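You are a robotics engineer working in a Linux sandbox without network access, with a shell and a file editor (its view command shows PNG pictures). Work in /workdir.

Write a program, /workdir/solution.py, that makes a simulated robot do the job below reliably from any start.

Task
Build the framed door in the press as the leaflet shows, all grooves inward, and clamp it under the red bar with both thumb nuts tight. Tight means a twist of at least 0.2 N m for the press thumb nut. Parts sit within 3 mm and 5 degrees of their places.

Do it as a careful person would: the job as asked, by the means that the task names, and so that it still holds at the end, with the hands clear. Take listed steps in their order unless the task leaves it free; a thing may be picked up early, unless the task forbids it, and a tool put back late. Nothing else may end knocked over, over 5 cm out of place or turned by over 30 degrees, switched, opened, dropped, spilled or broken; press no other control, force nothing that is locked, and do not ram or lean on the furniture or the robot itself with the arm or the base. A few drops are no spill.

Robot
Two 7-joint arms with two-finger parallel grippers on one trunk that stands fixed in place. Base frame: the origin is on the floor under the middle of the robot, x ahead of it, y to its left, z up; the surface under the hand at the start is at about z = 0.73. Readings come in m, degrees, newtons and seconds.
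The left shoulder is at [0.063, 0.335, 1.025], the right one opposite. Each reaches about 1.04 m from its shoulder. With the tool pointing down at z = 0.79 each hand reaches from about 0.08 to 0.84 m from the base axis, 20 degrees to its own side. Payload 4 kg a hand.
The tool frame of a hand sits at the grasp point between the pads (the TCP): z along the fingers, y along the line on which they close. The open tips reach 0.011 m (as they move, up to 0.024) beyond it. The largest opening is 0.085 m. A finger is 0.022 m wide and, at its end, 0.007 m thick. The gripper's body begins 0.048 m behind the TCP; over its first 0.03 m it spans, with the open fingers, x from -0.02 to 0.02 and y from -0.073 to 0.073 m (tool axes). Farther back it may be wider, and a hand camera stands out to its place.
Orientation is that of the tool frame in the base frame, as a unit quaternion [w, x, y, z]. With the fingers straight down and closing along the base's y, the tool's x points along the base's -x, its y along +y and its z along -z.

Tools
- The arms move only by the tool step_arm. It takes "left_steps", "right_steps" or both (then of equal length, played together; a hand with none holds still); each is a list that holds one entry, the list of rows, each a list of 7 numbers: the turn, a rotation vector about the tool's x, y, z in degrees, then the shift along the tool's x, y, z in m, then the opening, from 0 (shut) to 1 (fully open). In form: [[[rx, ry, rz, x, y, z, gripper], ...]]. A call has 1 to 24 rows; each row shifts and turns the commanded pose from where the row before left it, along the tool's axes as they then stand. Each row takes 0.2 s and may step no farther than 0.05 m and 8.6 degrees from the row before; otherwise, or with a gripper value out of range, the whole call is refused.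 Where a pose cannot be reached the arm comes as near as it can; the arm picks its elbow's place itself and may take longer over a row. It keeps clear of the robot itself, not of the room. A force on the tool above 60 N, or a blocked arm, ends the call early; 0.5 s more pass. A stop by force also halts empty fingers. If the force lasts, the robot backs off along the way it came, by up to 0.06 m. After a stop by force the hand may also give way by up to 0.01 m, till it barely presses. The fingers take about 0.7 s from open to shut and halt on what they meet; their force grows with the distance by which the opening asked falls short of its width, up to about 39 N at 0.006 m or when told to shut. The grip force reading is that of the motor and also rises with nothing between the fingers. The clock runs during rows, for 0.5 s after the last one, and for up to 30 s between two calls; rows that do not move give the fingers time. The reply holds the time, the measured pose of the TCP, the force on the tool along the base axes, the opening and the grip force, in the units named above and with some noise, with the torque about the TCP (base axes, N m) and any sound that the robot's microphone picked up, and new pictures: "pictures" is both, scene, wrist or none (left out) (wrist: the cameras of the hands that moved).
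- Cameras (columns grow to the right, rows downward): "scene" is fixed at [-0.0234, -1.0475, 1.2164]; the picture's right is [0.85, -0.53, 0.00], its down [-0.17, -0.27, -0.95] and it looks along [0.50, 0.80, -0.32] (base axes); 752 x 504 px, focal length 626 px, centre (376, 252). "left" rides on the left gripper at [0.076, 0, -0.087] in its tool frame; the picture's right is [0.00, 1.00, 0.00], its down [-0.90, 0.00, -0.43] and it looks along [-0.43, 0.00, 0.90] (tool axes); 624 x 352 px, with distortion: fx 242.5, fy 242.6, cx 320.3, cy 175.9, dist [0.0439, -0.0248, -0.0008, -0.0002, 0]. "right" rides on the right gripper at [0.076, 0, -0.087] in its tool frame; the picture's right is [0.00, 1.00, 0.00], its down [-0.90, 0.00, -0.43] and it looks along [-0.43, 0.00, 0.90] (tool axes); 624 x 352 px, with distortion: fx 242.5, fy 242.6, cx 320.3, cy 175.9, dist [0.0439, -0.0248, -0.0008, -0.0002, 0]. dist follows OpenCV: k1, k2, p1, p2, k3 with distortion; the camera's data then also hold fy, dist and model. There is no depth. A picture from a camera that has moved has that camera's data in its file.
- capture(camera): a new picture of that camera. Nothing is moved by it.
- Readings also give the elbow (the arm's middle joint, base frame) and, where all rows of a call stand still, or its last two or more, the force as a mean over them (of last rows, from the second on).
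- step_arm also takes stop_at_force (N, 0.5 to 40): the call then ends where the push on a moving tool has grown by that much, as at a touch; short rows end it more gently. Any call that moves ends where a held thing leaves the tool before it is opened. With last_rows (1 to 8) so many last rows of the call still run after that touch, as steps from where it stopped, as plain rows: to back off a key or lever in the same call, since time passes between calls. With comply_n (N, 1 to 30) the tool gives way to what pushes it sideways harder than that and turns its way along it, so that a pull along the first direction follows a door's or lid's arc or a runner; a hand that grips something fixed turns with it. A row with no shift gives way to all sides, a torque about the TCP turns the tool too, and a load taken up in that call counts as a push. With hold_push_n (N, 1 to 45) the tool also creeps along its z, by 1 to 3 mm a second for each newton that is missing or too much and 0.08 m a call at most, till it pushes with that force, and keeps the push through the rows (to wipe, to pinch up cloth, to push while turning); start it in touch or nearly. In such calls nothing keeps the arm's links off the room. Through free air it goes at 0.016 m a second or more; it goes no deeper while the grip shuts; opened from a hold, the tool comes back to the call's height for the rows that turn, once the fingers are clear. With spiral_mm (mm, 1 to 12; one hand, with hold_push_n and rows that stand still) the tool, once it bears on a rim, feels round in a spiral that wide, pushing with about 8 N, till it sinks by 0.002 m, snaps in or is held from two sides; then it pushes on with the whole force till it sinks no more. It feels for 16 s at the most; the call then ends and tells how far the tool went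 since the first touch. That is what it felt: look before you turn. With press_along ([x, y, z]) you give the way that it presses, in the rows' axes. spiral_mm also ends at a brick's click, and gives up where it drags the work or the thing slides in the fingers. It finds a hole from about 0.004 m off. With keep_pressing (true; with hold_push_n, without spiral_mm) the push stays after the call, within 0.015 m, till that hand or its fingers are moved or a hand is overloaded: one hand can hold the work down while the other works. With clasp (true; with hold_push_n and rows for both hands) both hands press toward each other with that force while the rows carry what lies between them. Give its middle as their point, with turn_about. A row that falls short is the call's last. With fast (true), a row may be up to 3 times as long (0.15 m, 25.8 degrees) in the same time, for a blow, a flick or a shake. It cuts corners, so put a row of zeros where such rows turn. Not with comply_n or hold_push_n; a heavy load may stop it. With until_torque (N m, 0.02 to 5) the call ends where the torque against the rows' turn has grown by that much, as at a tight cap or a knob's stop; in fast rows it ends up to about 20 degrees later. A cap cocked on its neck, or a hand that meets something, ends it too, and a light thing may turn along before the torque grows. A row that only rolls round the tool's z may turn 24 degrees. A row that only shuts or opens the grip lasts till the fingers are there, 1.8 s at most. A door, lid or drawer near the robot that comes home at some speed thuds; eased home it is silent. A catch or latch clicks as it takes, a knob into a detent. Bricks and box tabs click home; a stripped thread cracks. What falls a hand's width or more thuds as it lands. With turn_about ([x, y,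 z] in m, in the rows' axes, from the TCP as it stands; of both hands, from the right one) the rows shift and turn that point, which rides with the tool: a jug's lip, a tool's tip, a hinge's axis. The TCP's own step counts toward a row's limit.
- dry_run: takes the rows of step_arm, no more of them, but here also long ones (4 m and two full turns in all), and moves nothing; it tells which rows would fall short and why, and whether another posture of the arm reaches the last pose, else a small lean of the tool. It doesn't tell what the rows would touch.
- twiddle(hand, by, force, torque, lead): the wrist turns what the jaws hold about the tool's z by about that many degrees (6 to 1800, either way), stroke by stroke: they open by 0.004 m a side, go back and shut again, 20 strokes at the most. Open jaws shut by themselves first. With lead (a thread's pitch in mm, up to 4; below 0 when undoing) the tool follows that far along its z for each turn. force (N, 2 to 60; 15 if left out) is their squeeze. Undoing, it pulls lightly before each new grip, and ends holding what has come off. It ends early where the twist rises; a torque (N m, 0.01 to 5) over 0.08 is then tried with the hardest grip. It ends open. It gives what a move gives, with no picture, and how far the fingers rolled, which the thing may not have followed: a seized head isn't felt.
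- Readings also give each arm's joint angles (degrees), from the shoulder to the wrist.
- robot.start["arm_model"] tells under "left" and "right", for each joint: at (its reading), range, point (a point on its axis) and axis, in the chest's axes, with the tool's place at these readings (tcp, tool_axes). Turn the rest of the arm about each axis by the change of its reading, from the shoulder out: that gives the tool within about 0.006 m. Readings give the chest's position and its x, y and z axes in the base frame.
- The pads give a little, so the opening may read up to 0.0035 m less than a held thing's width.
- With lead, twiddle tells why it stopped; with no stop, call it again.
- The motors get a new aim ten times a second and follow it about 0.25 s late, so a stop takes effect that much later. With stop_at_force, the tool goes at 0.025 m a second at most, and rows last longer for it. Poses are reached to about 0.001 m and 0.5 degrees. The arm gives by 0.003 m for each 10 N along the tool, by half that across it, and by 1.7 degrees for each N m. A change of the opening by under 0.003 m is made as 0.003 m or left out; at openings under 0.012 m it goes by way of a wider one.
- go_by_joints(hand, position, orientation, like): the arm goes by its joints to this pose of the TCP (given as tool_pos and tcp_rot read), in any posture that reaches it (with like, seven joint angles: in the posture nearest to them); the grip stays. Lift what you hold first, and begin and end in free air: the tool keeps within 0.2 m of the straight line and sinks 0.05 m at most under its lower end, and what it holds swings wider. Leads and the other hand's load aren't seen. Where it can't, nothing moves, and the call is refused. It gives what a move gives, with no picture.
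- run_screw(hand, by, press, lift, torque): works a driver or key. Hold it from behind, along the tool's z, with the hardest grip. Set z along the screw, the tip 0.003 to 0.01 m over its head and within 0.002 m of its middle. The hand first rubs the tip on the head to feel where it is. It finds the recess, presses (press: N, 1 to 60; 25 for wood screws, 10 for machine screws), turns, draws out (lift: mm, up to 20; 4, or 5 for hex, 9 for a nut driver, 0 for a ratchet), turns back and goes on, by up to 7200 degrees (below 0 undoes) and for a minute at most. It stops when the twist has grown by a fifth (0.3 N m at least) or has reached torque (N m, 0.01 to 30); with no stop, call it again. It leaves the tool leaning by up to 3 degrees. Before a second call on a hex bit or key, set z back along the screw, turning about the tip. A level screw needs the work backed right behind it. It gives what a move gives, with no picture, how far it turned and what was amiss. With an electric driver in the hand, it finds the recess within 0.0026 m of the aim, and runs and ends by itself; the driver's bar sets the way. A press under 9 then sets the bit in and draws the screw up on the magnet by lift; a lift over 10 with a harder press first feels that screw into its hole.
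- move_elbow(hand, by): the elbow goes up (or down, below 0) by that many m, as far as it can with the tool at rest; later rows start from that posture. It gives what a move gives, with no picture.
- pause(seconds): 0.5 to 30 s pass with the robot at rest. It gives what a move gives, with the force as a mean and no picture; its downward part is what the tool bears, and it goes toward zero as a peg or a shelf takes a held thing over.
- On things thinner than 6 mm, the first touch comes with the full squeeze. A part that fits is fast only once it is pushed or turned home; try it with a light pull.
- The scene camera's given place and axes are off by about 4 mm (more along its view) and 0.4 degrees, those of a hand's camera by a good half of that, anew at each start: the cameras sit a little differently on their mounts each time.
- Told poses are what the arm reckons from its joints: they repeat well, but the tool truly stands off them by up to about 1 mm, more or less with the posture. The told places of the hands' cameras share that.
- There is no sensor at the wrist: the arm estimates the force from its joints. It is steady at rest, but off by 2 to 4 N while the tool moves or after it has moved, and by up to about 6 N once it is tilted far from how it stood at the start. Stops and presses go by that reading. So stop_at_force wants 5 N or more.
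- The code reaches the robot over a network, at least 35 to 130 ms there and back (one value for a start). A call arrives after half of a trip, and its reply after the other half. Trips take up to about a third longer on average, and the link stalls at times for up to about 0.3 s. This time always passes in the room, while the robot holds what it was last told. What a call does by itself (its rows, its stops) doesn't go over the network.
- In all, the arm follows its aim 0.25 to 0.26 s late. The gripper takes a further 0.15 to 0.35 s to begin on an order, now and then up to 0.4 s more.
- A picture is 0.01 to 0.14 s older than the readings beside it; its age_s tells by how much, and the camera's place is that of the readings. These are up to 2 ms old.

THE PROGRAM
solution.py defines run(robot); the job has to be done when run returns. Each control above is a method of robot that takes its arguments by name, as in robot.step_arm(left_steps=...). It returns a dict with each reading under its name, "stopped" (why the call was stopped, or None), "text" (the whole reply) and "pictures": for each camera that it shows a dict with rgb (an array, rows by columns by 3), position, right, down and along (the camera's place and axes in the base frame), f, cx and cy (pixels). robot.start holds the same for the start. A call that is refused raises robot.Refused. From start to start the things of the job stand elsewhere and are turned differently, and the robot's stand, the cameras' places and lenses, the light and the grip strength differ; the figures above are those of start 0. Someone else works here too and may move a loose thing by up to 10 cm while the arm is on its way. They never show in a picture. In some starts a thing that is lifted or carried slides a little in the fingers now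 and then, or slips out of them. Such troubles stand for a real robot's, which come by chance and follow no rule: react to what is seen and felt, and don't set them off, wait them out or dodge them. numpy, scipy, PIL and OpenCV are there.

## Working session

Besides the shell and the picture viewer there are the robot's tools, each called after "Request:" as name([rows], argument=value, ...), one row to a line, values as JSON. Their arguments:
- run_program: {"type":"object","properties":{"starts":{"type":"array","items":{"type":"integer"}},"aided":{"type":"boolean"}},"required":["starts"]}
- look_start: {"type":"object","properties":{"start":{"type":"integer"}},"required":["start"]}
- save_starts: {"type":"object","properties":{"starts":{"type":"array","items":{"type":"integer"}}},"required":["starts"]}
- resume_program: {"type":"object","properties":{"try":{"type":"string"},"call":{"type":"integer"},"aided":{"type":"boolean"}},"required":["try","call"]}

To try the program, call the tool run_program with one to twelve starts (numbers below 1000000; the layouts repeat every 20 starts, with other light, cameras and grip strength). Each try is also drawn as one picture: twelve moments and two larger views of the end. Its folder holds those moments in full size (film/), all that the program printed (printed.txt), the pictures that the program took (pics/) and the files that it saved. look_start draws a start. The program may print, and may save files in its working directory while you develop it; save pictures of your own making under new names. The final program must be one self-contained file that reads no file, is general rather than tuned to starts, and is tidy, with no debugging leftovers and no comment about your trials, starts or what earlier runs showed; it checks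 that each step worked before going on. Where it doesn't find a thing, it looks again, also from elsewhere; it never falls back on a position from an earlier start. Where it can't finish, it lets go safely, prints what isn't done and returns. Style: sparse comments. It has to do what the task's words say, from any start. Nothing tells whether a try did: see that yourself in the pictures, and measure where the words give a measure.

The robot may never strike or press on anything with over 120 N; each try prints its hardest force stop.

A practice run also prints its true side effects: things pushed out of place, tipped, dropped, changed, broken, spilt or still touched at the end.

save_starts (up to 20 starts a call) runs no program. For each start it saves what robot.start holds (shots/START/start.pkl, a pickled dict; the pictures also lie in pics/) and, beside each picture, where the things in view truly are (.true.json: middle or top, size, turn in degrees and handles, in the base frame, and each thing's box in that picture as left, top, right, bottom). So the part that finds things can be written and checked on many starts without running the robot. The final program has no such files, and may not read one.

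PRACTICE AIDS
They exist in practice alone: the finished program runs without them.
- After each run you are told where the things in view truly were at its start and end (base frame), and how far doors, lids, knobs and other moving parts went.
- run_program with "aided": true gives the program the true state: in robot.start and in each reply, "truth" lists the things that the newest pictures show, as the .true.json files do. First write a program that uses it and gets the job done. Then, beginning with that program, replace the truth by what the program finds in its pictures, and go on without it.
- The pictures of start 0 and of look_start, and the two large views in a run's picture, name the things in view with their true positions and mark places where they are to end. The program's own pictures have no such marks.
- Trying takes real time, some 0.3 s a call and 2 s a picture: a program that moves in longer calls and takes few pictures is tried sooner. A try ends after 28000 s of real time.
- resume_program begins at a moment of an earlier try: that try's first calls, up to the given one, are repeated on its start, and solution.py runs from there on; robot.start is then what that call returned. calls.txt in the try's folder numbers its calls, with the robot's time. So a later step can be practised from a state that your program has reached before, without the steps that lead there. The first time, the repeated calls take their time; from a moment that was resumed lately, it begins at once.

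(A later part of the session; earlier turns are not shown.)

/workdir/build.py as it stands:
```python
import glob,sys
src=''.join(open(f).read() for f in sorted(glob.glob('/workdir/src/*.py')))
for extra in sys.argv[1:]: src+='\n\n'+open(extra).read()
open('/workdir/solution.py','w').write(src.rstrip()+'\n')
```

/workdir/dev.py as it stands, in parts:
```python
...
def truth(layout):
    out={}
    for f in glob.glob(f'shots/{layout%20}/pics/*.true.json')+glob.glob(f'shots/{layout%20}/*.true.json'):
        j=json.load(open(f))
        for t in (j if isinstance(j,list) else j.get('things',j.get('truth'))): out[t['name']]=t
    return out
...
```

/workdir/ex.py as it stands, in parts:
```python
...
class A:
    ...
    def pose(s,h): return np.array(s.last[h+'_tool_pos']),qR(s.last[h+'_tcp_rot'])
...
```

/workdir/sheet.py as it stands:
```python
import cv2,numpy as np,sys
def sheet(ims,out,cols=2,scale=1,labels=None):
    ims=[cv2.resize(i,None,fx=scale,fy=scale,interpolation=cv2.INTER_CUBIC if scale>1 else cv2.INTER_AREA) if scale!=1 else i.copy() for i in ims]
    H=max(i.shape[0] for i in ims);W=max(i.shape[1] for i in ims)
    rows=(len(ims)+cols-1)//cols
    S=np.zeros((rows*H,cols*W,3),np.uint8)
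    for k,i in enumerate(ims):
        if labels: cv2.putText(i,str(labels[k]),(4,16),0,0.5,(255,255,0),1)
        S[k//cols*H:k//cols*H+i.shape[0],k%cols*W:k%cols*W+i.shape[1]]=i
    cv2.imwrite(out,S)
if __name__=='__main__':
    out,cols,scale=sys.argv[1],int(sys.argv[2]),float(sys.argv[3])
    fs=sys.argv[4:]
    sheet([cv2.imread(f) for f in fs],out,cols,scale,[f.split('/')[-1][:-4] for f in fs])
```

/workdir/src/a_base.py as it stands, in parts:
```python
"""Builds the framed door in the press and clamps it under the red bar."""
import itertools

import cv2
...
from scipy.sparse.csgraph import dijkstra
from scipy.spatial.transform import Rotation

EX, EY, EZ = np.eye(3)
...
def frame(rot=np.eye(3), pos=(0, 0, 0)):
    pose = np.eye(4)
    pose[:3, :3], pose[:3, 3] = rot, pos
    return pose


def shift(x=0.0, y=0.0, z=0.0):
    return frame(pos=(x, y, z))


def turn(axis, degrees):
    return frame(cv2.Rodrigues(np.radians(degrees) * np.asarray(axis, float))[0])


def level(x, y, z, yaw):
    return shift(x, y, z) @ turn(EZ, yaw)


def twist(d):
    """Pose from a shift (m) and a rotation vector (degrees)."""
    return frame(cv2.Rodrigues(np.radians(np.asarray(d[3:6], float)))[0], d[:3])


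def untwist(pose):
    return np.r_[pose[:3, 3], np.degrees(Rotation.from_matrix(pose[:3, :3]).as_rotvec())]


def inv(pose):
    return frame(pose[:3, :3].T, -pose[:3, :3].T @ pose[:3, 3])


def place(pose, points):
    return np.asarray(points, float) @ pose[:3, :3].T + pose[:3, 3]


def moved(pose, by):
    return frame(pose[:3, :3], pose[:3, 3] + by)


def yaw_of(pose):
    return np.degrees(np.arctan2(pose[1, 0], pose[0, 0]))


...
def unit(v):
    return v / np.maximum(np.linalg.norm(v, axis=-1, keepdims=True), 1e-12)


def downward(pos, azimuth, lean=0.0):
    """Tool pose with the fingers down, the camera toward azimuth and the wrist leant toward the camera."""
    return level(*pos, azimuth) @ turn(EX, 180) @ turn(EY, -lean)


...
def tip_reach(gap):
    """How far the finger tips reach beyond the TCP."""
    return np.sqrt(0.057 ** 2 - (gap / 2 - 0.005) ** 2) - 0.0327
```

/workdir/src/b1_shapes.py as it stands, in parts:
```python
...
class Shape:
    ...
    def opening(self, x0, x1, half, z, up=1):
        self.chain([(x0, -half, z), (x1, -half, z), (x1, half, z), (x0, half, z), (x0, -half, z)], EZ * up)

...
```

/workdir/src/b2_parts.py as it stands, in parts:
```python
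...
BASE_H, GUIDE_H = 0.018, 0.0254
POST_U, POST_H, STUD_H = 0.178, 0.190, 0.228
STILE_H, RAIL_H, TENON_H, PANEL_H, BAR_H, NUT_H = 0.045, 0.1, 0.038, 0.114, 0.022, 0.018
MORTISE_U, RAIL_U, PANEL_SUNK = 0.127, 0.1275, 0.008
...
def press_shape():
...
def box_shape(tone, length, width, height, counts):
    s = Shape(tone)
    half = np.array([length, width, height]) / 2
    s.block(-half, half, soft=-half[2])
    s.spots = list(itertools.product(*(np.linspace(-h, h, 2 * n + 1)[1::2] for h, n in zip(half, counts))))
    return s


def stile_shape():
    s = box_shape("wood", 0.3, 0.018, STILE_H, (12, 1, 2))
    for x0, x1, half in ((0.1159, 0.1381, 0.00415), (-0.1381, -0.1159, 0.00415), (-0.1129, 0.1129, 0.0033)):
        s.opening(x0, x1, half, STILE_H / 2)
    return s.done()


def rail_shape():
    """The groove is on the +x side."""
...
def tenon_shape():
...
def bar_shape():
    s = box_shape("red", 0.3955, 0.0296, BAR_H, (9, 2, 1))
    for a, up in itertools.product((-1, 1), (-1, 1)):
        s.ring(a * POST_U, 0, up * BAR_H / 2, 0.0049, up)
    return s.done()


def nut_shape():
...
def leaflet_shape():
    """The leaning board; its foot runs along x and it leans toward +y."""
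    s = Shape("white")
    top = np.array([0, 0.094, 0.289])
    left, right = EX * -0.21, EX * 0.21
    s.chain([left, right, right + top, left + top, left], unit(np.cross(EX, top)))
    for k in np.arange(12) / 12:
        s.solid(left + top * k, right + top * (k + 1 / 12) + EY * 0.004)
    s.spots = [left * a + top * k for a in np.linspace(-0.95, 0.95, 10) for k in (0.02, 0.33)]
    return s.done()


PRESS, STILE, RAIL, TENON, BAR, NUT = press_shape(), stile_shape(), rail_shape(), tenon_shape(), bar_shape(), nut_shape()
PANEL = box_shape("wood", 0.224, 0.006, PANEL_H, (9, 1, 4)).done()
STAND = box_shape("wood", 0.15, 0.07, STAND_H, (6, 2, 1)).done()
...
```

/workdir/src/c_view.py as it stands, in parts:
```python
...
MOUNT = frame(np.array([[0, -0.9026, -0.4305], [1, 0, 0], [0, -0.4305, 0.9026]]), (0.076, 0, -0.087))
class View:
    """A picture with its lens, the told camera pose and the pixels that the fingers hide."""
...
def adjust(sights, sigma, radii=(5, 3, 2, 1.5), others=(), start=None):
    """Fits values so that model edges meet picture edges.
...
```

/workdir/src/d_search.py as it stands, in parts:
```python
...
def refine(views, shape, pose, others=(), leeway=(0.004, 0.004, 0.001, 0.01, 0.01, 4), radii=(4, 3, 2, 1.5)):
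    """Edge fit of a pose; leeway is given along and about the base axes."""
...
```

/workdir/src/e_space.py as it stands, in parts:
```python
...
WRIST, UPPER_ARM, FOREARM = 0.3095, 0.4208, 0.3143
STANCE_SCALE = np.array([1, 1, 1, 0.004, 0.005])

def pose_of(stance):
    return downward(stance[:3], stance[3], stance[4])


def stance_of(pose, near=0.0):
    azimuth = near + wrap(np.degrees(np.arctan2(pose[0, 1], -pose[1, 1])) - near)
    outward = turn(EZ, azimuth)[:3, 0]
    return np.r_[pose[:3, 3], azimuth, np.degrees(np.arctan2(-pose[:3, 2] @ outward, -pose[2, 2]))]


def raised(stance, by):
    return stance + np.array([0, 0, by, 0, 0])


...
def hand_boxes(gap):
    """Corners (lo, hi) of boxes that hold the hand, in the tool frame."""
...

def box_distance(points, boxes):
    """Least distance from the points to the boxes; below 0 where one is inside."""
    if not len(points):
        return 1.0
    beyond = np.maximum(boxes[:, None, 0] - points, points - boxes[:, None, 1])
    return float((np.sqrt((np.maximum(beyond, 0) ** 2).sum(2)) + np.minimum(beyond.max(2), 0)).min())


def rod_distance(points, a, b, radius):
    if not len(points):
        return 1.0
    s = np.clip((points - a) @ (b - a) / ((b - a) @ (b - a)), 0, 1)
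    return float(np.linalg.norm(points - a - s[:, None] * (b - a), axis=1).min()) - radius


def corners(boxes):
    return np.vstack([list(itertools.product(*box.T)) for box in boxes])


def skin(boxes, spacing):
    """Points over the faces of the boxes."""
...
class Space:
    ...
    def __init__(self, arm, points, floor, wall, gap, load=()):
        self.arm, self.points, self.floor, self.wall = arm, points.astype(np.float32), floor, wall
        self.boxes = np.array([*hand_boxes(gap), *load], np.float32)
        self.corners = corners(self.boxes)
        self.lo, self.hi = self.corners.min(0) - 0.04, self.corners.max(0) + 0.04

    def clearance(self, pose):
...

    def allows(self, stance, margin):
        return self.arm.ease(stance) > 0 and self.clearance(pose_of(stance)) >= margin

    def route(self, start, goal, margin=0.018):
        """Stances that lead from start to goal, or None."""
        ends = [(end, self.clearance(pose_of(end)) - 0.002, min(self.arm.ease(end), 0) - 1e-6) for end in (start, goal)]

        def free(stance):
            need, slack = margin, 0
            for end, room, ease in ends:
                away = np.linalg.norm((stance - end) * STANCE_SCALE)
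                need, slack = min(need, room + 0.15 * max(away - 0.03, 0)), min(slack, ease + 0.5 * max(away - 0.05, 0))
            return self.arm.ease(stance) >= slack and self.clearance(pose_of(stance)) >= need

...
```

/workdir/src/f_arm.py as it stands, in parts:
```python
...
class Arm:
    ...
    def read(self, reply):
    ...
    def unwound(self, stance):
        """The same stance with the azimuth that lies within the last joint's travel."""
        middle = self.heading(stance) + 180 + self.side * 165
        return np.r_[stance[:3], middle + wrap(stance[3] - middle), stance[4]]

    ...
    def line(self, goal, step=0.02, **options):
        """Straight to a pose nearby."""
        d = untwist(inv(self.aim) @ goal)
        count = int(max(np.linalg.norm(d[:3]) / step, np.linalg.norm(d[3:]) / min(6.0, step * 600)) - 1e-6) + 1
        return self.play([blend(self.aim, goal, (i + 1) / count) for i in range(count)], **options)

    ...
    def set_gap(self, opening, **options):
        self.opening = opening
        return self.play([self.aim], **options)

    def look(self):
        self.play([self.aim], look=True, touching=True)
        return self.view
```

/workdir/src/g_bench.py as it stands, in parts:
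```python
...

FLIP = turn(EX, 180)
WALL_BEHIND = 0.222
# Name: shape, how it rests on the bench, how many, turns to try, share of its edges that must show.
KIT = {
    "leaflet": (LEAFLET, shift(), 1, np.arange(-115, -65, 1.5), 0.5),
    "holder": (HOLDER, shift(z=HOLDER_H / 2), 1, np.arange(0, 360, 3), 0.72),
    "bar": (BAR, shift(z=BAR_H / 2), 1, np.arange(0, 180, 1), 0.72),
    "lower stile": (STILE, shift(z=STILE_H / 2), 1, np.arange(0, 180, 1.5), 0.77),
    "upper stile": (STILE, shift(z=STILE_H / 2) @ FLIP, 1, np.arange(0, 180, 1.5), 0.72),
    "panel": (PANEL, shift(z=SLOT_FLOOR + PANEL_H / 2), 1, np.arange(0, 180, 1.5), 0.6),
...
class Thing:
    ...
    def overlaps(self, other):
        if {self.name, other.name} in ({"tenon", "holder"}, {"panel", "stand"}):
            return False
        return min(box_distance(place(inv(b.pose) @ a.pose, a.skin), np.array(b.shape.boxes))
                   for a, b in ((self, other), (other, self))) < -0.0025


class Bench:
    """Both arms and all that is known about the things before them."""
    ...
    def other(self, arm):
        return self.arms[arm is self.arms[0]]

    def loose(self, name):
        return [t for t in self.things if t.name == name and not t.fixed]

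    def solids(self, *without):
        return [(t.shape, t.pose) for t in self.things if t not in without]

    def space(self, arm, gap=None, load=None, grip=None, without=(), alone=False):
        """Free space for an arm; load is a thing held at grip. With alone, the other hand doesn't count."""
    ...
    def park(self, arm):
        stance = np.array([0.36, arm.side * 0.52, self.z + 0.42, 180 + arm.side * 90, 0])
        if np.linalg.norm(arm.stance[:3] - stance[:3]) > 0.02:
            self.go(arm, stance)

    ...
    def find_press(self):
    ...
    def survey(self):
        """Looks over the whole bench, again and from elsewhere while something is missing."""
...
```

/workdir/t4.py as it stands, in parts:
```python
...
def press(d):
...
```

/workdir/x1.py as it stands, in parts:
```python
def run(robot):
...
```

```bash
cd /workdir; python - <<'E'
s=open('src/b2_parts.py').read()
s=s.replace("top = np.array([0, 0.094, 0.289])","top = np.array([0, 0.09, 0.29])")
s=s.replace('''def stile_shape():
    s = box_shape("wood", 0.3, 0.018, STILE_H, (12, 1, 2))''','''def stile_shape(up):
    s = box_shape("wood", 0.3, 0.018, STILE_H, (12, 1, 2))''').replace("s.opening(x0, x1, half, STILE_H / 2)","s.opening(x0, x1, half, up * STILE_H / 2, up)")
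s=s.replace("PRESS, STILE, RAIL, TENON, BAR, NUT = press_shape(), stile_shape(), rail_shape(), tenon_shape(), bar_shape(), nut_shape()",
"LOWER_STILE, UPPER_STILE = stile_shape(1), stile_shape(-1)\nPRESS, RAIL, TENON, BAR, NUT = press_shape(), rail_shape(), tenon_shape(), bar_shape(), nut_shape()")
open('src/b2_parts.py','w').write(s)
s=open('src/g_bench.py').read()
s=s.replace("FLIP = turn(EX, 180)\n","").replace('(STILE, shift(z=STILE_H / 2) @ FLIP,','(UPPER_STILE, shift(z=STILE_H / 2),').replace('(STILE, shift','(LOWER_STILE, shift')
open('src/g_bench.py','w').write(s)
E
cat > src/h_plan.py <<'E'


# ---------------------------------------------------------------- choosing a grip

# Name: how deep the pads may take it, how far from its middle, how far it must rise to come free.
HOLDS = {
    "lower stile": ((0.016,), (0, -0.03, 0.03), 0.03),
    "upper stile": ((0.028,), (0, -0.03, 0.03), 0.03),
    "tenon": ((0.015, 0.0115), (0,), 0.035),
    "rail": ((0.03,), (0, -0.008, 0.008), 0.03),
    "panel": ((0.028,), (0,), 0.04),
    "bar": ((0.018,), (0, -0.02, 0.02), 0.03),
    "nut": ((0.013,), (0,), 0.03),
}
SPARE, RELEASE = 0.018, 0.008


def thickness(shape):
    return shape.hi[1] - shape.lo[1]


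def grips(name, leans):
    """Ways to hold an upright part by its faces: (cost, its pose in the tool frame)."""
    shape, (depths, offsets, _) = KIT[name][0], HOLDS[name]
    for depth, offset, side, lean in itertools.product(depths, offsets, (0, 180), leans):
        slant = np.radians(lean)
        tip = shift(offset, 0, shape.hi[2] - depth + 0.011 * abs(np.sin(slant))) @ turn(EZ, side)
        tool = tip @ downward((-0.35 * depth * np.tan(slant), 0, 0), 0, lean) @ shift(z=-tip_reach(thickness(shape)))
        yield abs(lean - 3) / 50 + abs(offset) * 10 + (depths[0] - depth) * 40, inv(tool)


class Station:
    """Rates the grips with which one arm could take or leave a part at a pose."""

    def __init__(self, bench, arm, thing, rise, spare):
        self.arm, self.rise, self.round = arm, rise, thing.shape is NUT
        width = thickness(thing.shape)
        self.spaces = [bench.space(arm, gap, without=[thing], alone=True) for gap in (width + spare, width)]

    def cost(self, pose, grip):
        low = self.arm.unwound(stance_of(pose @ inv(grip)))
        stances = [raised(low, h) for h in (0, self.rise + 0.015, self.rise / 2)]
        ease = min(self.arm.ease(s) for s in stances[:2])
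        if ease < 0.001:
            return np.inf
        room = self.spaces[1].clearance(pose_of(low))
        for stance in stances:
            room = room if room < 0.003 else min(room, self.spaces[0].clearance(pose_of(stance)))
        return np.inf if room < 0.003 else 0.7 * max(1 - ease / 0.03, 0) + max(1 - room / 0.012, 0)


class Move:
    """One arm takes a thing that stands at start, with grip, and leaves it at goal."""

    def __init__(self, cost, arm, thing, start, grip, goal):
        self.cost, self.arm, self.thing, self.start, self.grip, self.goal = cost, arm, thing, start, grip, goal


def likenesses(shape, pose):
    """The poses in which a part looks and fits the same."""
    turns = {RAIL: [0], NUT: range(0, 360, 30)}.get(shape, [0, 180])
    return [pose @ turn(EZ, angle) for angle in turns]


def moves(stations, thing, start, goal, leans):
    """All ways to bring the thing from start to goal; stations holds each arm's pair for taking and leaving."""
    starts = likenesses(thing.shape, start)[:6] if thing.shape is NUT else [start]
    for (taking, leaving), (cost, grip) in itertools.product(stations, grips(thing.name, leans)):
        first, origin = min(((taking.cost(p, grip), p) for p in starts), key=lambda c: c[0])
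        if first < np.inf:
            second, end = min(((leaving.cost(p, grip), p) for p in likenesses(thing.shape, goal)), key=lambda c: c[0])
            if second < np.inf:
                yield Move(cost + first + second, taking.arm, thing, origin, grip, end)


ANY_LEAN = range(-45, 50, 4)


def direct_moves(bench, things, goal, entry, leans):
    found = []
    for thing in things:
        stations = [(Station(bench, arm, thing, HOLDS[thing.name][2], SPARE), Station(bench, arm, thing, entry + 0.01, RELEASE))
                    for arm in bench.arms]
        found += moves(stations, thing, thing.pose, goal, leans)
    return sorted(found, key=lambda move: move.cost)


def free_spots(bench, thing):
    """Places on the bare bench with room all round, nearest to the robot's middle first."""
    x, y = bench.press.pose[:2, 3]
    points = np.vstack([place(t.pose, t.skin) for t in bench.things if t is not thing])
    radius = np.hypot(*thing.shape.hi[:2])
    spots = []
    for spot in itertools.product(np.arange(x - 0.2 + radius, x + 0.15, 0.025), np.arange(y - 0.45, y + 0.55, 0.025)):
        room = np.linalg.norm(points[:, :2] - spot, axis=1).min() - radius
        if room > 0.02:
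            spots.append((np.hypot(spot[0] - 0.42, spot[1]) - 4 * min(room, 0.06), spot))
    return [spot for _, spot in sorted(spots)]


def detour(bench, things, goal, entry, leans):
    """A move to a spot on the bench from which the goal can be reached."""
    best, best_cost = None, np.inf
    for thing in things:
        rise = HOLDS[thing.name][2]
        first = [(Station(bench, arm, thing, rise, SPARE), Station(bench, arm, thing, rise, RELEASE)) for arm in bench.arms]
        second = [(taking, Station(bench, taking.arm, thing, entry + 0.01, RELEASE)) for taking, _ in first]
        for spot, yaw in itertools.product(free_spots(bench, thing)[:24:2], [0] if thing.shape is NUT else range(0, 360, 45)):
            between = level(*spot, bench.z - thing.shape.lo[2], yaw)
            onward = min((m.cost for m in moves(second, thing, between, goal, leans[::2])), default=np.inf)
            for move in moves(first, thing, thing.pose, between, ANY_LEAN[::2]) if onward < best_cost else ():
                if move.cost + onward < best_cost:
                    best, best_cost = move, move.cost + onward
    return best
E
cat > src/i_steps.py <<'E'


# ---------------------------------------------------------------- the leaflet's steps

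class Step:
    """A part, its home in the press's frame, and how far it slides in."""

    def __init__(self, label, name, u, z, entry, yaw=0):
        self.label, self.name, self.home, self.entry = label, name, level(u, 0, z, yaw), entry
        self.leans = [0] if name == "nut" else ANY_LEAN


DOOR_H, ENDS = 2 * STILE_H + RAIL_H, (("right", -1), ("left", 1))
STEPS = [
    Step("lower stile", "lower stile", 0, STILE_H / 2, GUIDE_H),
    *(Step(f"lower {end} tenon", "tenon", a * MORTISE_U, STILE_H, TENON_H / 2) for end, a in ENDS),
    *(Step(f"{end} rail", "rail", a * RAIL_U, STILE_H + RAIL_H / 2, TENON_H / 2, 90 + 90 * a) for end, a in ENDS),
    Step("panel", "panel", 0, STILE_H - PANEL_SUNK + PANEL_H / 2, RAIL_H + PANEL_SUNK),
    *(Step(f"upper {end} tenon", "tenon", a * MORTISE_U, STILE_H + RAIL_H, TENON_H / 2) for end, a in ENDS),
    Step("upper stile", "upper stile", 0, DOOR_H - STILE_H / 2, TENON_H / 2),
    Step("red bar", "bar", 0, DOOR_H + BAR_H / 2, STUD_H - DOOR_H),
    *(Step(f"{end} nut", "nut", a * POST_U, DOOR_H + BAR_H + NUT_H / 2, STUD_H - DOOR_H - BAR_H) for end, a in ENDS),
]
E
cat >> dev.py <<'E'
class NoRobot:
    Refused=Exception
    def __init__(s,layout): s.start=pickle.load(open(f'/workdir/shots/{layout%20}/start.pkl','rb'))
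def truebench(layout):
    b=Bench(NoRobot(layout)); pp=pickle.load(open('/workdir/press.pkl','rb'))[layout%20]
    b.press=Thing('press',PRESS,level(*pp[:2,3],.748,90)); b.things=[b.press]; seen={}
    for f in glob.glob(f'/workdir/shots/{layout%20}/pics/*.true.json'):
        j=json.load(open(f))
        for t in (j if isinstance(j,list) else j.get('things',j.get('truth'))): seen[t['name'],tuple(t['centre'])]=t
    for d in glob.glob('/workdir/runs/00[67]_start*'):
        if int(d.split('start')[1])%20==layout%20:
            for t in pickle.load(open(d+'/truth.pkl','rb')): seen[t['name'],tuple(t['centre'])]=t
    N={'door stile':'lower stile','door rail':'rail','clamp bar':'bar','press thumb nut':'nut','centre panel':'panel','rail holder':'holder','loose tenon':'tenon','leaflet':'leaflet'}
    for t in seen.values():
        n=N.get(t['name'])
        if not n or t['centre'][1]>pp[1,3]+.62: continue
        if n=='lower stile' and t['tilt']>90: n='upper stile'
        p=level(*t['centre'],t['yaw'])
        if n=='leaflet': p=p@shift(0,-.068,-.145)
        b.things.append(Thing(n,KIT[n][0],p))
        if n=='panel': b.things.append(Thing('stand',STAND,level(*p[:2,3],.742,t['yaw'])))
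    return b
E
cat > t12.py <<'E'
exec(open('dev.py').read())
for L in range(int(sys.argv[1]),20,2):
    b=truebench(L); out=[]; t0=time.time()
    cnt={n:len(b.loose(n)) for n in KIT}; short=[n for n in KIT if cnt[n]!=KIT[n][2]]
    for st in STEPS:
        goal=b.press.pose@st.home; things=b.loose(st.name)
        if not things: out.append('--'); continue
        ms=direct_moves(b,things,goal,st.entry,st.leans); tag=''
        if not ms:
            m=detour(b,things,goal,st.entry,st.leans)
            if m is None: out.append(st.name[:3]+':NONE'); things[0].pose=goal; things[0].fixed=True; continue
            m.thing.pose=m.goal; tag='D'+m.arm.name[0]; ms=direct_moves(b,things,goal,st.entry,st.leans)
        m=ms[0]; s=stance_of(m.goal@inv(m.grip))
        out.append(f"{st.name[:1]}{tag}:{m.arm.name[0].upper()}{s[4]:.0f}/{m.cost:.1f}")
        m.thing.pose=m.goal; m.thing.fixed=True
    print(L,b.press.pose[:2,3].round(2),round(time.time()-t0),*out,short or '')
E
python t12.py 0 > o1.txt 2>&1 & python t12.py 1 > o2.txt 2>&1; wait; cat o1.txt o2.txt
```

```text
Still running in the background as job /tmp/bash_jobs.1000/915c66f6397c (pid 2097).
```

```bash
cd /workdir; cat o1.txt o2.txt; kill -- -$(cat /tmp/bash_jobs.1000/915c66f6397c/pid); cat > t13.py <<'E'
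exec(open('dev.py').read())
b=truebench(0); print([(t.name,len(t.skin)) for t in b.things])
import cProfile,pstats
st=STEPS[1]
cProfile.run("ms=direct_moves(b,b.loose(st.name),b.press.pose@st.home,st.entry,st.leans)",'p.out')
pstats.Stats('p.out').sort_stats('cumtime').print_stats(14)
E
timeout 200 python t13.py | cut -c1-160 | grep -v '^$'; env | grep -i thread
```

```text
[('press', 3508), ('lower stile', 722), ('upper stile', 722), ('rail', 272), ('rail', 272), ('tenon', 64), ('tenon', 64), ('tenon', 64), ('tenon', 64), ('panel'
Wed Dec 30 00:54:28 2026    p.out
         761146 function calls (747278 primitive calls) in 6.639 seconds
   Ordered by: cumulative time
   List reduced from 91 to 14 due to restriction <14>
   ncalls  tottime  percall  cumtime  percall filename:lineno(function)
        1    0.000    0.000    6.639    6.639 {built-in method builtins.exec}
        1    0.000    0.000    6.639    6.639 <string>:1(<module>)
        1    0.001    0.001    6.639    6.639 /workdir/src/h_plan.py:79(direct_moves)
      250    0.008    0.000    6.627    0.027 /workdir/src/h_plan.py:65(moves)
15092/1224    0.011    0.000    6.566    0.005 {built-in method builtins.min}
     1680    0.024    0.000    6.554    0.004 /workdir/src/h_plan.py:40(cost)
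     3354    1.152    0.000    5.780    0.002 /workdir/src/e_space.py:78(clearance)
     1536    0.004    0.000    3.986    0.003 /workdir/src/h_plan.py:69(<genexpr>)
    39343    3.416    0.000    3.416    0.000 {method 'reduce' of 'numpy.ufunc' objects}
     3354    0.914    0.000    3.174    0.001 /workdir/src/e_space.py:40(box_distance)
     1368    0.002    0.000    2.574    0.002 /workdir/src/h_plan.py:71(<genexpr>)
     6702    0.004    0.000    1.636    0.000 {method 'max' of 'numpy.ndarray' objects}
     6708    0.005    0.000    1.111    0.000 {method 'all' of 'numpy.ndarray' objects}
```

```bash
cd /workdir; python - <<'E'
s=open('src/e_space.py').read()
a=s.index('def box_distance'); b=s.index('def corners')
s=s[:a]+'''def box_distance(points, boxes):
    """Least distance from the points (3 by n) to the boxes; below 0 where one is inside."""
    if not points.size:
        return 1.0
    x, y, z = (np.maximum(boxes[:, :1, i] - points[i], points[i] - boxes[:, 1:, i]) for i in range(3))
    deepest = np.maximum(np.maximum(x, y), z).min()
    if deepest < 0:
        return float(deepest)
    return float(np.sqrt((np.maximum(x, 0) ** 2 + np.maximum(y, 0) ** 2 + np.maximum(z, 0) ** 2).min()))


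def rod_distance(points, a, b, radius):
    if not points.size:
        return 1.0
    points, way = points - a[:, None], b - a
    off = points - way[:, None] * np.clip(way @ points / (way @ way), 0, 1)
    return float(np.sqrt((off[0] ** 2 + off[1] ** 2 + off[2] ** 2).min())) - radius


'''+s[b:]
a=s.index('        self.arm, self.points, self.floor'); b=s.index('    def allows')
s=s[:a]+'''        self.arm, self.floor, self.wall = arm, floor, wall
        self.points = np.ascontiguousarray(points[np.argsort(points[:, 2])].T, np.float32)
        self.boxes = np.array([*hand_boxes(gap), *load], np.float32)
        self.corners = corners(self.boxes)
        self.lo, self.hi = self.corners.min(0) - SEEN_ROOM, self.corners.max(0) + SEEN_ROOM

    def above(self, z):
        return self.points[:, np.searchsorted(self.points[2], np.float32(z)):]

    def clearance(self, pose):
        outer = place(pose, self.corners)
        lowest, back = outer[:, 2].min(), inv(pose).astype(np.float32)
        x, y, z = local = back[:3, :3] @ self.above(lowest - SEEN_ROOM) + back[:3, 3:]
        near = (x > self.lo[0]) & (x < self.hi[0]) & (y > self.lo[1]) & (y < self.hi[1]) & (z < self.hi[2])
        wrist = pose[:3, 3] - WRIST * pose[:3, 2]
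        forearm = wrist + 0.25 * unit(self.arm.shoulder - wrist)
        return min(SEEN_ROOM, lowest - self.floor, self.wall - max(outer[:, 0].max(), wrist[0] + 0.05),
                   box_distance(local[:, near & (z > self.lo[2])], self.boxes),
                   rod_distance(local[:, near & (z < -0.06)], -0.125 * EZ, -WRIST * EZ, 0.04),
                   rod_distance(self.above(min(wrist[2], forearm[2]) - 0.075), wrist, forearm, 0.05))

'''+s[s.index('    def route'):]
s=s.replace("STANCE_SCALE =","SEEN_ROOM = 0.025\nSTANCE_SCALE =",1)
open('src/e_space.py','w').write(s)
s=open('src/g_bench.py').read()
s=s.replace("box_distance(place(inv(b.pose) @ a.pose, a.skin), ","box_distance(place(inv(b.pose) @ a.pose, a.skin).T, ")
open('src/g_bench.py','w').write(s)
s=open('src/a_base.py').read()
s=s.replace("import itertools\n","import heapq\nimport itertools\n")
s=s.replace('''    return level(*pos, azimuth) @ turn(EX, 180) @ turn(EY, -lean)''','''    (ca, cl), (sa, sl) = np.cos(np.radians([azimuth, lean])), np.sin(np.radians([azimuth, lean]))
    return frame([[ca * cl, sa, -ca * sl], [sa * cl, -ca, -sa * sl], [-sl, 0, -cl]], pos)''')
open('src/a_base.py','w').write(s)
s=open('src/h_plan.py').read()
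a=s.index('class Station')
s=s[:a]+'''class Station:
    """Rates the grips with which one arm could take or leave a part."""

    def __init__(self, bench, arm, thing, rise, spare):
        self.arm, self.rise, self.known = arm, rise, {}
        width = thickness(thing.shape)
        self.spaces = [bench.space(arm, gap, without=[thing], alone=True) for gap in (width + spare, width)]

    def cost(self, rating, tool):
        key = rating.__name__, tool.tobytes()
        if key not in self.known:
            self.known[key] = rating(self.arm.unwound(stance_of(tool)))
        return self.known[key]

    def reach(self, stance):
        ease = min(self.arm.ease(stance), self.arm.ease(raised(stance, self.rise + 0.015)))
        return np.inf if ease < 0.001 else 0.7 * max(1 - ease / 0.03, 0)

    def room(self, stance):
        room = 1.0
        for space, height in ((0, 0), (1, 0), (0, self.rise / 2), (0, self.rise + 0.015)):
            room = min(room, self.spaces[space].clearance(pose_of(raised(stance, height))))
            if room < 0.003:
                return np.inf
        return max(1 - room / 0.012, 0)


class Move:
    """One arm takes a thing that stands at start, with grip, and leaves it at goal."""

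    def __init__(self, cost, stations, thing, start, grip, goal):
        self.arm, self.thing, self.start, self.grip, self.goal = stations[0].arm, thing, start, grip, goal
        self.ends = list(zip(stations, (start @ inv(grip), goal @ inv(grip))))
        self.cost, self.checked = cost, False
        self.add("reach")

    def add(self, rating):
        for station, tool in self.ends:
            self.cost += station.cost(getattr(station, rating), tool) if self.cost < np.inf else 0

    def __lt__(self, other):
        return self.cost < other.cost


def likenesses(shape, pose):
    """The poses in which a part looks and fits the same."""
    turns = {RAIL: [0], NUT: range(0, 360, 20)}.get(shape, [0, 180])
    return [pose @ turn(EZ, angle) for angle in turns]


def all_moves(stations, thing, start, goal, leans):
    """Ways to bring the thing from start to goal; stations holds each arm's pair for taking and leaving."""
    starts = likenesses(thing.shape, start)[:9] if thing.shape is NUT else [start]
    return [Move(cost, pair, thing, origin, grip, end) for pair, (cost, grip), origin, end
            in itertools.product(stations, grips(thing.name, leans), starts, likenesses(thing.shape, goal))]


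def best_first(moves, limit=np.inf):
    """Those of the moves that have room, cheapest first."""
    heapq.heapify(moves)
    while moves and moves[0].cost < limit:
        move = heapq.heappop(moves)
        if move.checked:
            yield move
        else:
            move.add("room")
            move.checked = True
            heapq.heappush(moves, move)


ANY_LEAN = range(-45, 50, 4)


def direct_moves(bench, things, goal, entry, leans):
    moves = []
    leaving = [Station(bench, arm, things[0], entry + 0.01, RELEASE) for arm in bench.arms]
    for thing in things:
        taking = [Station(bench, arm, thing, HOLDS[thing.name][2], SPARE) for arm in bench.arms]
        moves += all_moves(list(zip(taking, leaving)), thing, thing.pose, goal, leans)
    return best_first(moves)


def free_spots(bench, thing):
    """Places on the bare bench with room all round, the handiest first."""
    x, y = bench.press.pose[:2, 3]
    points = np.vstack([place(t.pose, t.skin) for t in bench.things if t is not thing])
    radius = np.hypot(*thing.shape.hi[:2])
    spots = np.array(list(itertools.product(np.arange(x - 0.21 + radius, x + 0.15, 0.02), np.arange(y - 0.45, y + 0.55, 0.02))))
    room = cKDTree(points[:, :2]).query(spots)[0] - radius
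    cost = np.where(room > 0.02, np.hypot(spots[:, 0] - 0.42, spots[:, 1]) - 5 * np.minimum(room, 0.05), np.inf)
    while cost.min() < np.inf:
        spot = spots[cost.argmin()]
        cost[np.linalg.norm(spots - spot, axis=1) < 0.07] = np.inf
        yield spot


def detours(bench, things, goal, entry, leans):
    """Moves to spots on the bench from which the goal can be reached, cheapest first."""
    found = []
    for thing in things:
        rise = HOLDS[thing.name][2]
        first = [(Station(bench, arm, thing, rise, SPARE), Station(bench, arm, thing, rise, RELEASE)) for arm in bench.arms]
        second = [(taking, Station(bench, taking.arm, thing, entry + 0.01, RELEASE)) for taking, _ in first]
        yaws = [0] if thing.shape is NUT else range(0, 360 if thing.shape is RAIL else 180, 45)
        for spot, yaw in itertools.product(itertools.islice(free_spots(bench, thing), 6), yaws):
            between, limit = level(*spot, bench.z - thing.shape.lo[2], yaw), min([m.cost for m in found], default=9) + 0.3
            for onward in itertools.islice(best_first(all_moves(second, thing, between, goal, leans[::2]), limit), 1):
                for move in itertools.islice(best_first(all_moves(first, thing, thing.pose, between, ANY_LEAN[::2]), limit), 1):
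                    move.cost += onward.cost
                    found.append(move)
    return sorted(found)
'''
open('src/h_plan.py','w').write(s)
s=open('src/a_base.py').read()
s=s.replace("from scipy.spatial.transform","from scipy.spatial import cKDTree\nfrom scipy.spatial.transform")
open('src/a_base.py','w').write(s)
s=open('t12.py').read()
s=s.replace("ms=direct_moves(b,things,goal,st.entry,st.leans)","ms=list(itertools.islice(direct_moves(b,things,goal,st.entry,st.leans),1))").replace("m=detour(b,things,goal,st.entry,st.leans)","m=(detours(b,things,goal,st.entry,st.leans)+[None])[0]").replace("short or '')","short or '',flush=True)")
open('t12.py','w').write(s)
E
python - <<'E'
exec(open('/workdir/dev.py').read())
print(np.abs(downward((1,2,3),33,17)-level(1,2,3,33)@turn(EX,180)@turn(EY,-17)).max())
E
export OPENBLAS_NUM_THREADS=1 OMP_NUM_THREADS=1
timeout 500 python t12.py 0 > o1.txt 2>&1 & timeout 500 python t12.py 1 > o2.txt 2>&1; wait; cat o1.txt o2.txt
```

```text
1.2246467991473532e-16
0 [ 0.48 -0.18] 4 l:L3/0.0 t:R11/0.7 t:L11/0.7 r:R15/0.2 rai:NONE p:R3/0.0 t:R3/0.7 t:R3/0.7 u:L19/0.4 bar:NONE n:R0/1.2 n:L0/1.2 
2 [ 0.48 -0.03] 17 low:NONE t:L11/0.7 t:L11/0.7 r:R11/0.2 r:L11/0.7 p:R3/0.0 t:L3/0.7 t:L3/0.7 u:L3/0.0 b:L3/1.1 nut:NONE nDr:L0/1.2 ['leaflet', 'lower stile', 'nut']
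4 [ 0.63 -0.08] 14 l:R3/0.0 t:R11/0.7 t:L11/0.7 r:L35/0.7 r:L3/0.3 p:R3/0.1 t:R27/1.0 t:L11/0.7 upp:NONE b:R3/1.1 nut:NONE nDr:L0/1.3 ['leaflet', 'upper stile', 'nut']
6 [ 0.58 -0.08] 5 l:L3/0.0 t:R11/0.7 t:L11/0.7 r:L27/0.5 r:L11/0.2 p:R3/0.0 t:R11/0.7 t:L3/0.7 u:R3/0.0 b:R3/1.1 n:R0/1.2 nDr:L0/1.2 
8 [ 0.53 -0.13] 11 l:R3/0.3 t:L43/1.2 ten:NONE r:R15/0.2 r:R3/0.3 p:R3/0.0 t:R3/0.7 t:L3/0.7 u:R3/0.5 b:R3/1.1 n:R0/1.2 n:L0/1.2 ['tenon']
10 [ 0.63 -0.08] 4 l:R3/0.0 t:L31/1.1 t:L11/0.7 r:L35/0.7 r:L3/0.3 p:R7/0.4 t:L39/1.2 t:L11/0.7 u:R3/0.6 bar:NONE n:R0/1.2 nDr:L0/1.3 ['leaflet']
12 [ 0.48 -0.18] 2 l:L3/0.0 t:R11/0.7 t:L11/0.7 r:R11/0.2 r:R11/0.2 p:R3/0.0 t:R3/0.7 t:R3/0.7 u:R19/0.3 b:R3/1.1 n:R0/1.2 n:R0/1.2 ['holder']
14 [ 0.48 -0.13] 2 l:L3/0.0 t:L11/0.7 t:L11/0.7 r:L15/0.2 r:L3/0.3 p:R3/0.0 t:R3/0.7 t:L3/0.7 u:L-1/0.1 b:R3/1.1 n:R0/1.2 n:R0/1.2 
16 [ 0.48 -0.03] 2 l:L3/0.0 t:R11/0.7 t:L11/0.7 r:L11/0.2 r:L11/0.2 p:R3/0.0 t:L3/0.7 t:L3/0.7 u:L3/0.0 b:L3/1.1 n:R0/1.2 n:L0/1.2 
18 [ 0.63 -0.13] 9 l:R3/0.0 t:R11/1.3 t:L11/1.2 r:L43/1.0 r:L3/0.3 p:R3/0.0 t:R-13/0.8 t:L11/0.7 u:R3/0.0 bar:NONE nDr:R0/1.2 nDr:L0/1.7 
1 [ 0.53 -0.18] 2 l:R3/0.0 t:R11/0.7 t:L19/0.9 r:R11/0.2 r:L11/0.2 p:R3/0.0 t:R3/0.7 t:L3/0.7 u:R3/0.0 bar:NONE n:R0/1.2 n:R0/1.2 
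3 [ 0.48 -0.03] 2 l:R-5/0.2 t:L11/0.7 t:L11/0.7 r:R11/0.2 r:L11/0.2 p:R3/0.0 t:L3/0.7 t:L3/0.7 u:L3/0.0 b:L3/1.1 n:R0/1.2 n:R0/1.6 
5 [ 0.48 -0.18] 9 l:R7/0.4 t:R11/0.7 t:L11/0.7 r:R11/0.3 r:L-21/0.8 p:R3/0.0 t:R3/0.7 ten:NONE upp:NONE bar:NONE n:R0/1.2 nut:NONE ['bar', 'upper stile', 'tenon', 'nut']
7 [ 0.58 -0.13] 9 low:NONE t:R11/0.7 t:L11/0.7 r:L31/0.8 rai:NONE pan:NONE t:R23/1.0 ten:NONE upp:NONE bar:NONE n:R0/1.2 n:R0/1.8 ['lower stile', 'upper stile', 'panel', 'rail', 'tenon']
9 [ 0.64 -0.13] 12 l:R3/0.0 t:R11/0.7 t:R11/0.7 rDl:R11/0.2 rai:NONE pan:NONE t:R15/0.9 ten:NONE u:R3/0.0 b:R3/1.1 n:R0/1.2 nDr:L0/1.7 ['panel', 'tenon']
11 [ 0.63 -0.18] 2 l:R3/0.0 t:R11/0.7 t:R23/1.0 r:R3/0.9 r:R43/0.9 p:R3/0.1 t:R3/0.7 t:L15/0.8 u:R3/0.0 b:R3/1.1 n:R0/1.2 nut:NONE 
13 [ 0.59 -0.08] 5 l:L3/0.0 t:R11/0.7 t:L11/0.7 r:R11/0.2 r:L11/0.2 p:R3/0.0 t:R15/0.8 t:L3/0.7 u:R3/0.0 bar:NONE n:R0/1.2 nDr:L0/1.2 ['leaflet', 'holder']
15 [ 0.48 -0.08] 2 l:R3/0.3 t:L15/0.7 t:R23/0.9 r:R15/0.2 r:L11/0.2 p:R3/0.0 t:R3/0.7 t:L3/0.7 u:L-9/1.0 b:L3/1.1 n:R0/1.2 n:L0/1.2 
17 [ 0.48 -0.03] 2 l:L3/0.0 t:L11/0.7 t:L11/0.7 r:L11/0.2 r:L11/0.2 p:R3/0.0 t:L3/0.7 t:L3/0.7 u:L3/0.0 b:L3/1.1 n:R0/1.2 n:R0/2.2 
19 [ 0.58 -0.13] 2 l:R3/0.0 t:R11/0.7 t:R11/0.7 r:R15/0.2 r:R3/0.3 p:R3/0.0 t:R11/0.7 t:L3/0.7 u:R3/0.0 b:R3/1.1 n:R0/1.2 n:R0/1.9 
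```

```bash
cd /workdir; python - <<'E'
s=open('dev.py').read()
s=s.replace("        b.things.append(Thing(n,KIT[n][0],p))","        if any(q.name==n and np.linalg.norm(q.pose[:3,3]-p[:3,3])<.01 for q in b.things): continue\n        b.things.append(Thing(n,KIT[n][0],p))")
s+='''
class End(Exception): pass
class Replay:
    """gives back the recorded replies, whatever is asked"""
    Refused=type('Refused',(Exception,),{})
    def __init__(s,d,stop=1e9):
        s.log=pickle.load(open(d+'/log.pkl','rb')); s.i=0; s.stop=stop; s.d=d; s.start=s.load(s.log[0][2])
    def load(s,r):
        for p in r.get('pictures',{}).values():
            if isinstance(p.get('rgb'),bytes): p['rgb']=cv2.imdecode(np.frombuffer(p['rgb'],np.uint8),1)
        return r
    def __getattr__(s,name):
        def call(**k):
            s.i+=1
            if s.i>=len(s.log) or s.i>s.stop: raise End()
            n,a,r=s.log[s.i]
            if n!=name: raise End(f'{s.i} {n} {name}')
            return s.load(r)
        return call
def sights(d):
    out=[]
    for r in pickle.load(open(d+'/sights.pkl','rb')):
        v=View.__new__(View); v.__dict__.update(r['view']); v.rgb=cv2.imdecode(np.frombuffer(r['png'],np.uint8),1).astype(np.float32); v.tones={}
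        v.clear=cv2.imdecode(np.frombuffer(r['clear'],np.uint8),0)
        r['view']=v; r['things']=[(n,SH(n),p,f) for n,p,f in r['things']]; out.append(r)
    return out
def SH(n): return {'press':PRESS,'stand':STAND}.get(n) or KIT[n][0]
'''
open('dev.py','w').write(s)
E
cat > src/j_hands.py <<'E'


# ---------------------------------------------------------------- taking and carrying

class Changed(Trouble):
    """Something is not where it was last seen."""


def slid(grip, d):
    """The grip after a slide and a turn about the point between the pads."""
    pivot = shift(z=0.012)
    return pivot @ twist(d) @ inv(pivot) @ grip


class Hand:
    """One arm at work on one part."""

    def __init__(self, bench, move):
        self.bench, self.arm, self.thing, self.grip = bench, move.arm, move.thing, move.grip
        self.shape, self.width = self.thing.shape, thickness(self.thing.shape)
        self.thing.pose = move.start
        self.error = np.eye(4)

    def stance_for(self, pose):
        return self.arm.unwound(stance_of(pose @ inv(self.grip)))

    def tool_for(self, pose, rise=0.0):
        """What the arm must read for the part to be at pose, raised by rise."""
        return moved(pose, rise * EZ) @ inv(self.grip) @ inv(self.error)

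    def part(self):
        return self.arm.tool @ self.error @ self.grip

    def take(self):
        arm, bench, thing = self.arm, self.bench, self.thing
        depth, rise = HOLDS[thing.name][0][0], HOLDS[thing.name][2]
        bench.park(bench.other(arm))
        arm.opening = self.width + SPARE
        bench.go(arm, raised(self.stance_for(thing.pose), rise + 0.015), look=True)
        pose, fit = refine([arm.view], self.shape, thing.pose, bench.solids(thing), (0.002, 0.002, 0.0003, 0.01, 0.01, 2), (6, 4, 3, 2))
        note("hover", self, fit, pose=pose)
        if fit.share < 0.45:
            raise Changed("the %s has moved" % thing.name)
        thing.pose = pose
        arm.line(self.tool_for(pose, depth + 0.006))
        if arm.line(self.tool_for(pose), 0.006, stop_at_force=10):
            arm.line(self.tool_for(pose, rise))
            raise Changed("the fingers met something at the %s" % thing.name)
        grip = inv(arm.tool) @ pose
        self.grip = slid(grip, [0, -grip[1, 3], 0, 0, 0, 0])
        self.grip = inv(pose_of(stance_of(arm.tool) * (0, 0, 0, 0, 1))) @ level(0, 0, 0, round((yaw_of(pose) - arm.stance[3]) / 180) * 180)
        self.grip[:3, 3] = grip[:3, 3] * (1, 0, 1)
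        arm.set_gap(0.0)
        note("shut", self)
        if abs(arm.gap - self.width + 0.0012) > 0.003:
            arm.set_gap(self.width + SPARE)
            arm.line(self.tool_for(pose, rise))
            raise Changed("the fingers missed the %s" % thing.name)
        arm.line(self.tool_for(pose, rise), 0.008, look=True)
        self.measure([])

    def measure(self, marks):
        """Finds, in the latest picture, how the part sits in the fingers and how far the hand is off the marks."""
        view, arm = self.arm.view, self.arm

        def sights(x):
            tool = view.tool @ twist(x[6:])
            camera = tool @ MOUNT @ arm.camera_error
            return [(view, camera, self.shape, tool @ slid(self.grip, x[:6]))] + [(view, camera, t.shape, t.pose) for t in marks]

        others = self.bench.solids(self.thing, *marks)
        fit = adjust(sights, [0.001, 0.0004, 0.001, 0.15, 1.0, 0.15] + [0.0006] * 3 + [0.1] * 3, (6, 4, 3, 2), others)
        self.grip, self.error = slid(self.grip, fit.values[:6]), twist(fit.values[6:])
        note("measure", self, fit)
        return fit

    def bring(self, goal, entry, marks):
        """Carries the part to just over the point where it enters."""
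        arm = self.arm
        self.bench.go(arm, raised(self.stance_for(goal), entry + 0.025), self.thing, self.grip)
        arm.line(self.tool_for(goal, entry + 0.008), 0.006, look=True)
        self.measure(marks)
        arm.line(self.tool_for(goal, entry + 0.003), 0.004)

    def height(self, goal):
        return self.part()[2, 3] - goal[2, 3]

    def lower(self, goal, rise, force, step=0.003):
        stopped = self.arm.line(self.tool_for(goal, rise), step, stop_at_force=force, touching=True)
        note("lower", self, goal=goal)
        return stopped

    def release(self, goal):
        arm = self.arm
        self.thing.pose = self.part()
        arm.set_gap(self.width + RELEASE, touching=True)
        arm.line(moved(arm.aim, (HOLDS[self.thing.name][0][0] + 0.025) * EZ), 0.008, look=True)
        note("released", self, goal=goal)
E
cat > xlog.py <<'E'
import pickle, time
SIGHTS=[]; LOG=[]
def pack(r):
    r=dict(r); r.pop('text',None) if 'truth' in r else None
    if 'pictures' in r: r['pictures']={k:{**p,'rgb':cv2.imencode('.png',np.asarray(p['rgb'],np.uint8))[1].tobytes()} for k,p in r['pictures'].items()}
    return r
class Logged:
    def __init__(s,robot): s.r=robot; s.start=robot.start; s.Refused=robot.Refused; LOG.append(('start',{},pack(robot.start)))
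    def __getattr__(s,name):
        def call(**k):
            r=getattr(s.r,name)(**k); LOG.append((name,k,pack(r))); return r
        return call
def mm(v): return np.round(np.array(v)*((1e3,1e3,1e3,1,1,1)*4)[:len(v)],1).tolist()
def note(tag,h,fit=None,pose=None,goal=None):
    a=h.arm; s=f"{len(LOG)-1} {tag} {h.thing.name} {a.name[0]}"
    if pose is not None: s+=f" d{mm(untwist(inv(h.thing.pose)@pose))}"
    if fit is not None: s+=f" {list(zip(fit.matched.tolist(),fit.seen.tolist()))}".replace(' ','').replace('[',' [')+(f" v{mm(fit.values)}" if pose is None else '')
    if goal is not None: s+=f" off{mm(untwist(inv(goal)@h.part()))}"
    if fit is None: s+=f" gap{a.gap*1e3:.1f} F{a.force.round(0).tolist()} {(a.stopped or '')[:40]}"
    print(s.replace(', ',' '))
    v=a.view
    if v is not None:
        SIGHTS.append(dict(tag=tag,call=len(LOG)-1,name=h.thing.name,grip=h.grip,error=h.error,cam=a.camera_error,pose=pose,goal=goal,
          index=h.bench.things.index(h.thing) if h.thing in h.bench.things else -1,
          png=cv2.imencode('.png',v.rgb.astype(np.uint8))[1].tobytes(),clear=cv2.imencode('.png',v.clear)[1].tobytes(),
          view={k:x for k,x in v.__dict__.items() if k not in('rgb','tones','clear')},things=[(t.name,t.pose,t.fixed) for t in h.bench.things]))
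_run=run
def run(robot):
    try: _run(Logged(robot))
    finally:
        pickle.dump(LOG,open('log.pkl','wb')); pickle.dump(SIGHTS,open('sights.pkl','wb'))
E
cat > x2.py <<'E'
def run(robot):
    b=Bench(robot); b.find_press(); print('missing',b.survey())
    for st in STEPS[:6]:
        goal=b.press.pose@st.home
        m=next(direct_moves(b,b.loose(st.name),goal,st.entry,st.leans))
        print('==',st.label,m.arm.name,stance_of(m.goal@inv(m.grip)).round(2))
        h=Hand(b,m); h.take()
        h.bring(m.goal,st.entry,[t for t in b.things if t.fixed and t.name!='stand'])
        h.lower(m.goal,-0.004,10)
        if h.height(m.goal)>0.001: h.lower(m.goal,-0.008,20,0.002)
        if h.height(m.goal)>0.004: 
            h.arm.look(); note('stuck',h); return
        h.release(m.goal); m.thing.pose=m.goal; m.thing.fixed=True
E
python build.py x2.py xlog.py
```

```text
(no output)
```

Request:
run_program(starts=[22], aided=true)

```text
start 22: the program ran to its end; ended at 90 s after 27 calls; force stops 0; side effects: frame stile0 is still touched; picture: runs/007_start22/film.png
truly, at the start (base frame, m): door stile middle [0.301, 0.142, 0.752], turned -89.0 degrees; door stile middle [0.28, -0.196, 0.752], turned -90.0 degrees; door rail middle [0.348, 0.284, 0.78], turned -56.0 degrees; door rail middle [0.513, 0.34, 0.78], turned 92.0 degrees; loose tenon middle [0.414, 0.383, 0.755], turned -90.0 degrees; loose tenon middle [0.414, 0.331, 0.755], turned -90.0 degrees; loose tenon middle [0.414, 0.279, 0.755], turned -90.0 degrees; loose tenon middle [0.414, 0.227, 0.755], turned -90.0 degrees; centre panel middle [0.583, -0.35, 0.793], turned -87.0 degrees; clamp bar middle [0.361, -0.067, 0.741], turned -92.0 degrees; press thumb nut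 middle [0.294, -0.442, 0.739], turned -26.0 degrees; press thumb nut middle [0.45, -0.282, 0.739], turned -92.0 degrees; leaflet middle [0.622, 0.365, 0.875], turned -90.0 degrees; rail holder middle [0.438, 0.305, 0.739], turned -90.0 degrees
truly, at the end (base frame, m): door stile middle [0.483, -0.03, 0.782], turned 90.0 degrees; door stile middle [0.28, -0.196, 0.752], turned -90.0 degrees; door rail middle [0.348, 0.284, 0.78], turned -56.0 degrees; door rail middle [0.513, 0.34, 0.78], turned 92.0 degrees; loose tenon middle [0.414, 0.383, 0.755], turned -90.0 degrees; loose tenon middle [0.414, 0.331, 0.755], turned -90.0 degrees; loose tenon middle [0.414, 0.279, 0.755], turned -90.0 degrees; loose tenon middle [0.414, 0.227, 0.755], turned -90.0 degrees; centre panel middle [0.583, -0.35, 0.793], turned -87.0 degrees; clamp bar middle [0.361, -0.067, 0.741], turned -92.0 degrees; press thumb nut middle [0.294, -0.442, 0.739], turned -26.0 degrees; press thumb nut middle [0.45, -0.282, 0.739], turned -92.0 degrees; panel holder middle [0.583, -0.35, 0.742], turned -87.0 degrees; rail holder middle [0.438, 0.305, 0.739], turned -90.0 degrees; leaflet middle [0.622, 0.365, 0.875], turned -90.0 degrees
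missing []
== lower stile right [ 4.800e-01 -3.000e-02  8.000e-01 -9.001e+01  3.000e+00]
16 hover lower stile r d[0.9 -0.2 0.0 0.0 -0.0 -0.0] [(185,185)]
19 shut lower stile r gap18.1 F[2.0 0.0 -1.0] 
20 measure lower stile r [(86,86)] v[-0.0 -0.2 -0.3 -0.0 -0.1 0.0 -0.0 -0.0 0.0 -0.0 -0.0 -0.0]
23 measure lower stile r [(84,86),(146,149)] v[-0.0 0.0 -0.2 -0.0 -0.0 -0.0 -0.1 0.2 -0.1 0.0 0.1 0.0]
25 lower lower stile r off[2.4 0.2 11.4 0.0 0.0 0.0] gap18.1 F[-0.0 0.0 -1.0] stopped in row 9 (right hand): the force
26 lower lower stile r off[2.0 0.3 11.7 0.0 0.2 0.0] gap18.1 F[0.0 -1.0 -1.0] stopped in row 7 (right hand): the force
27 stuck lower stile r gap18.1 F[0.0 -1.0 -1.0]
```

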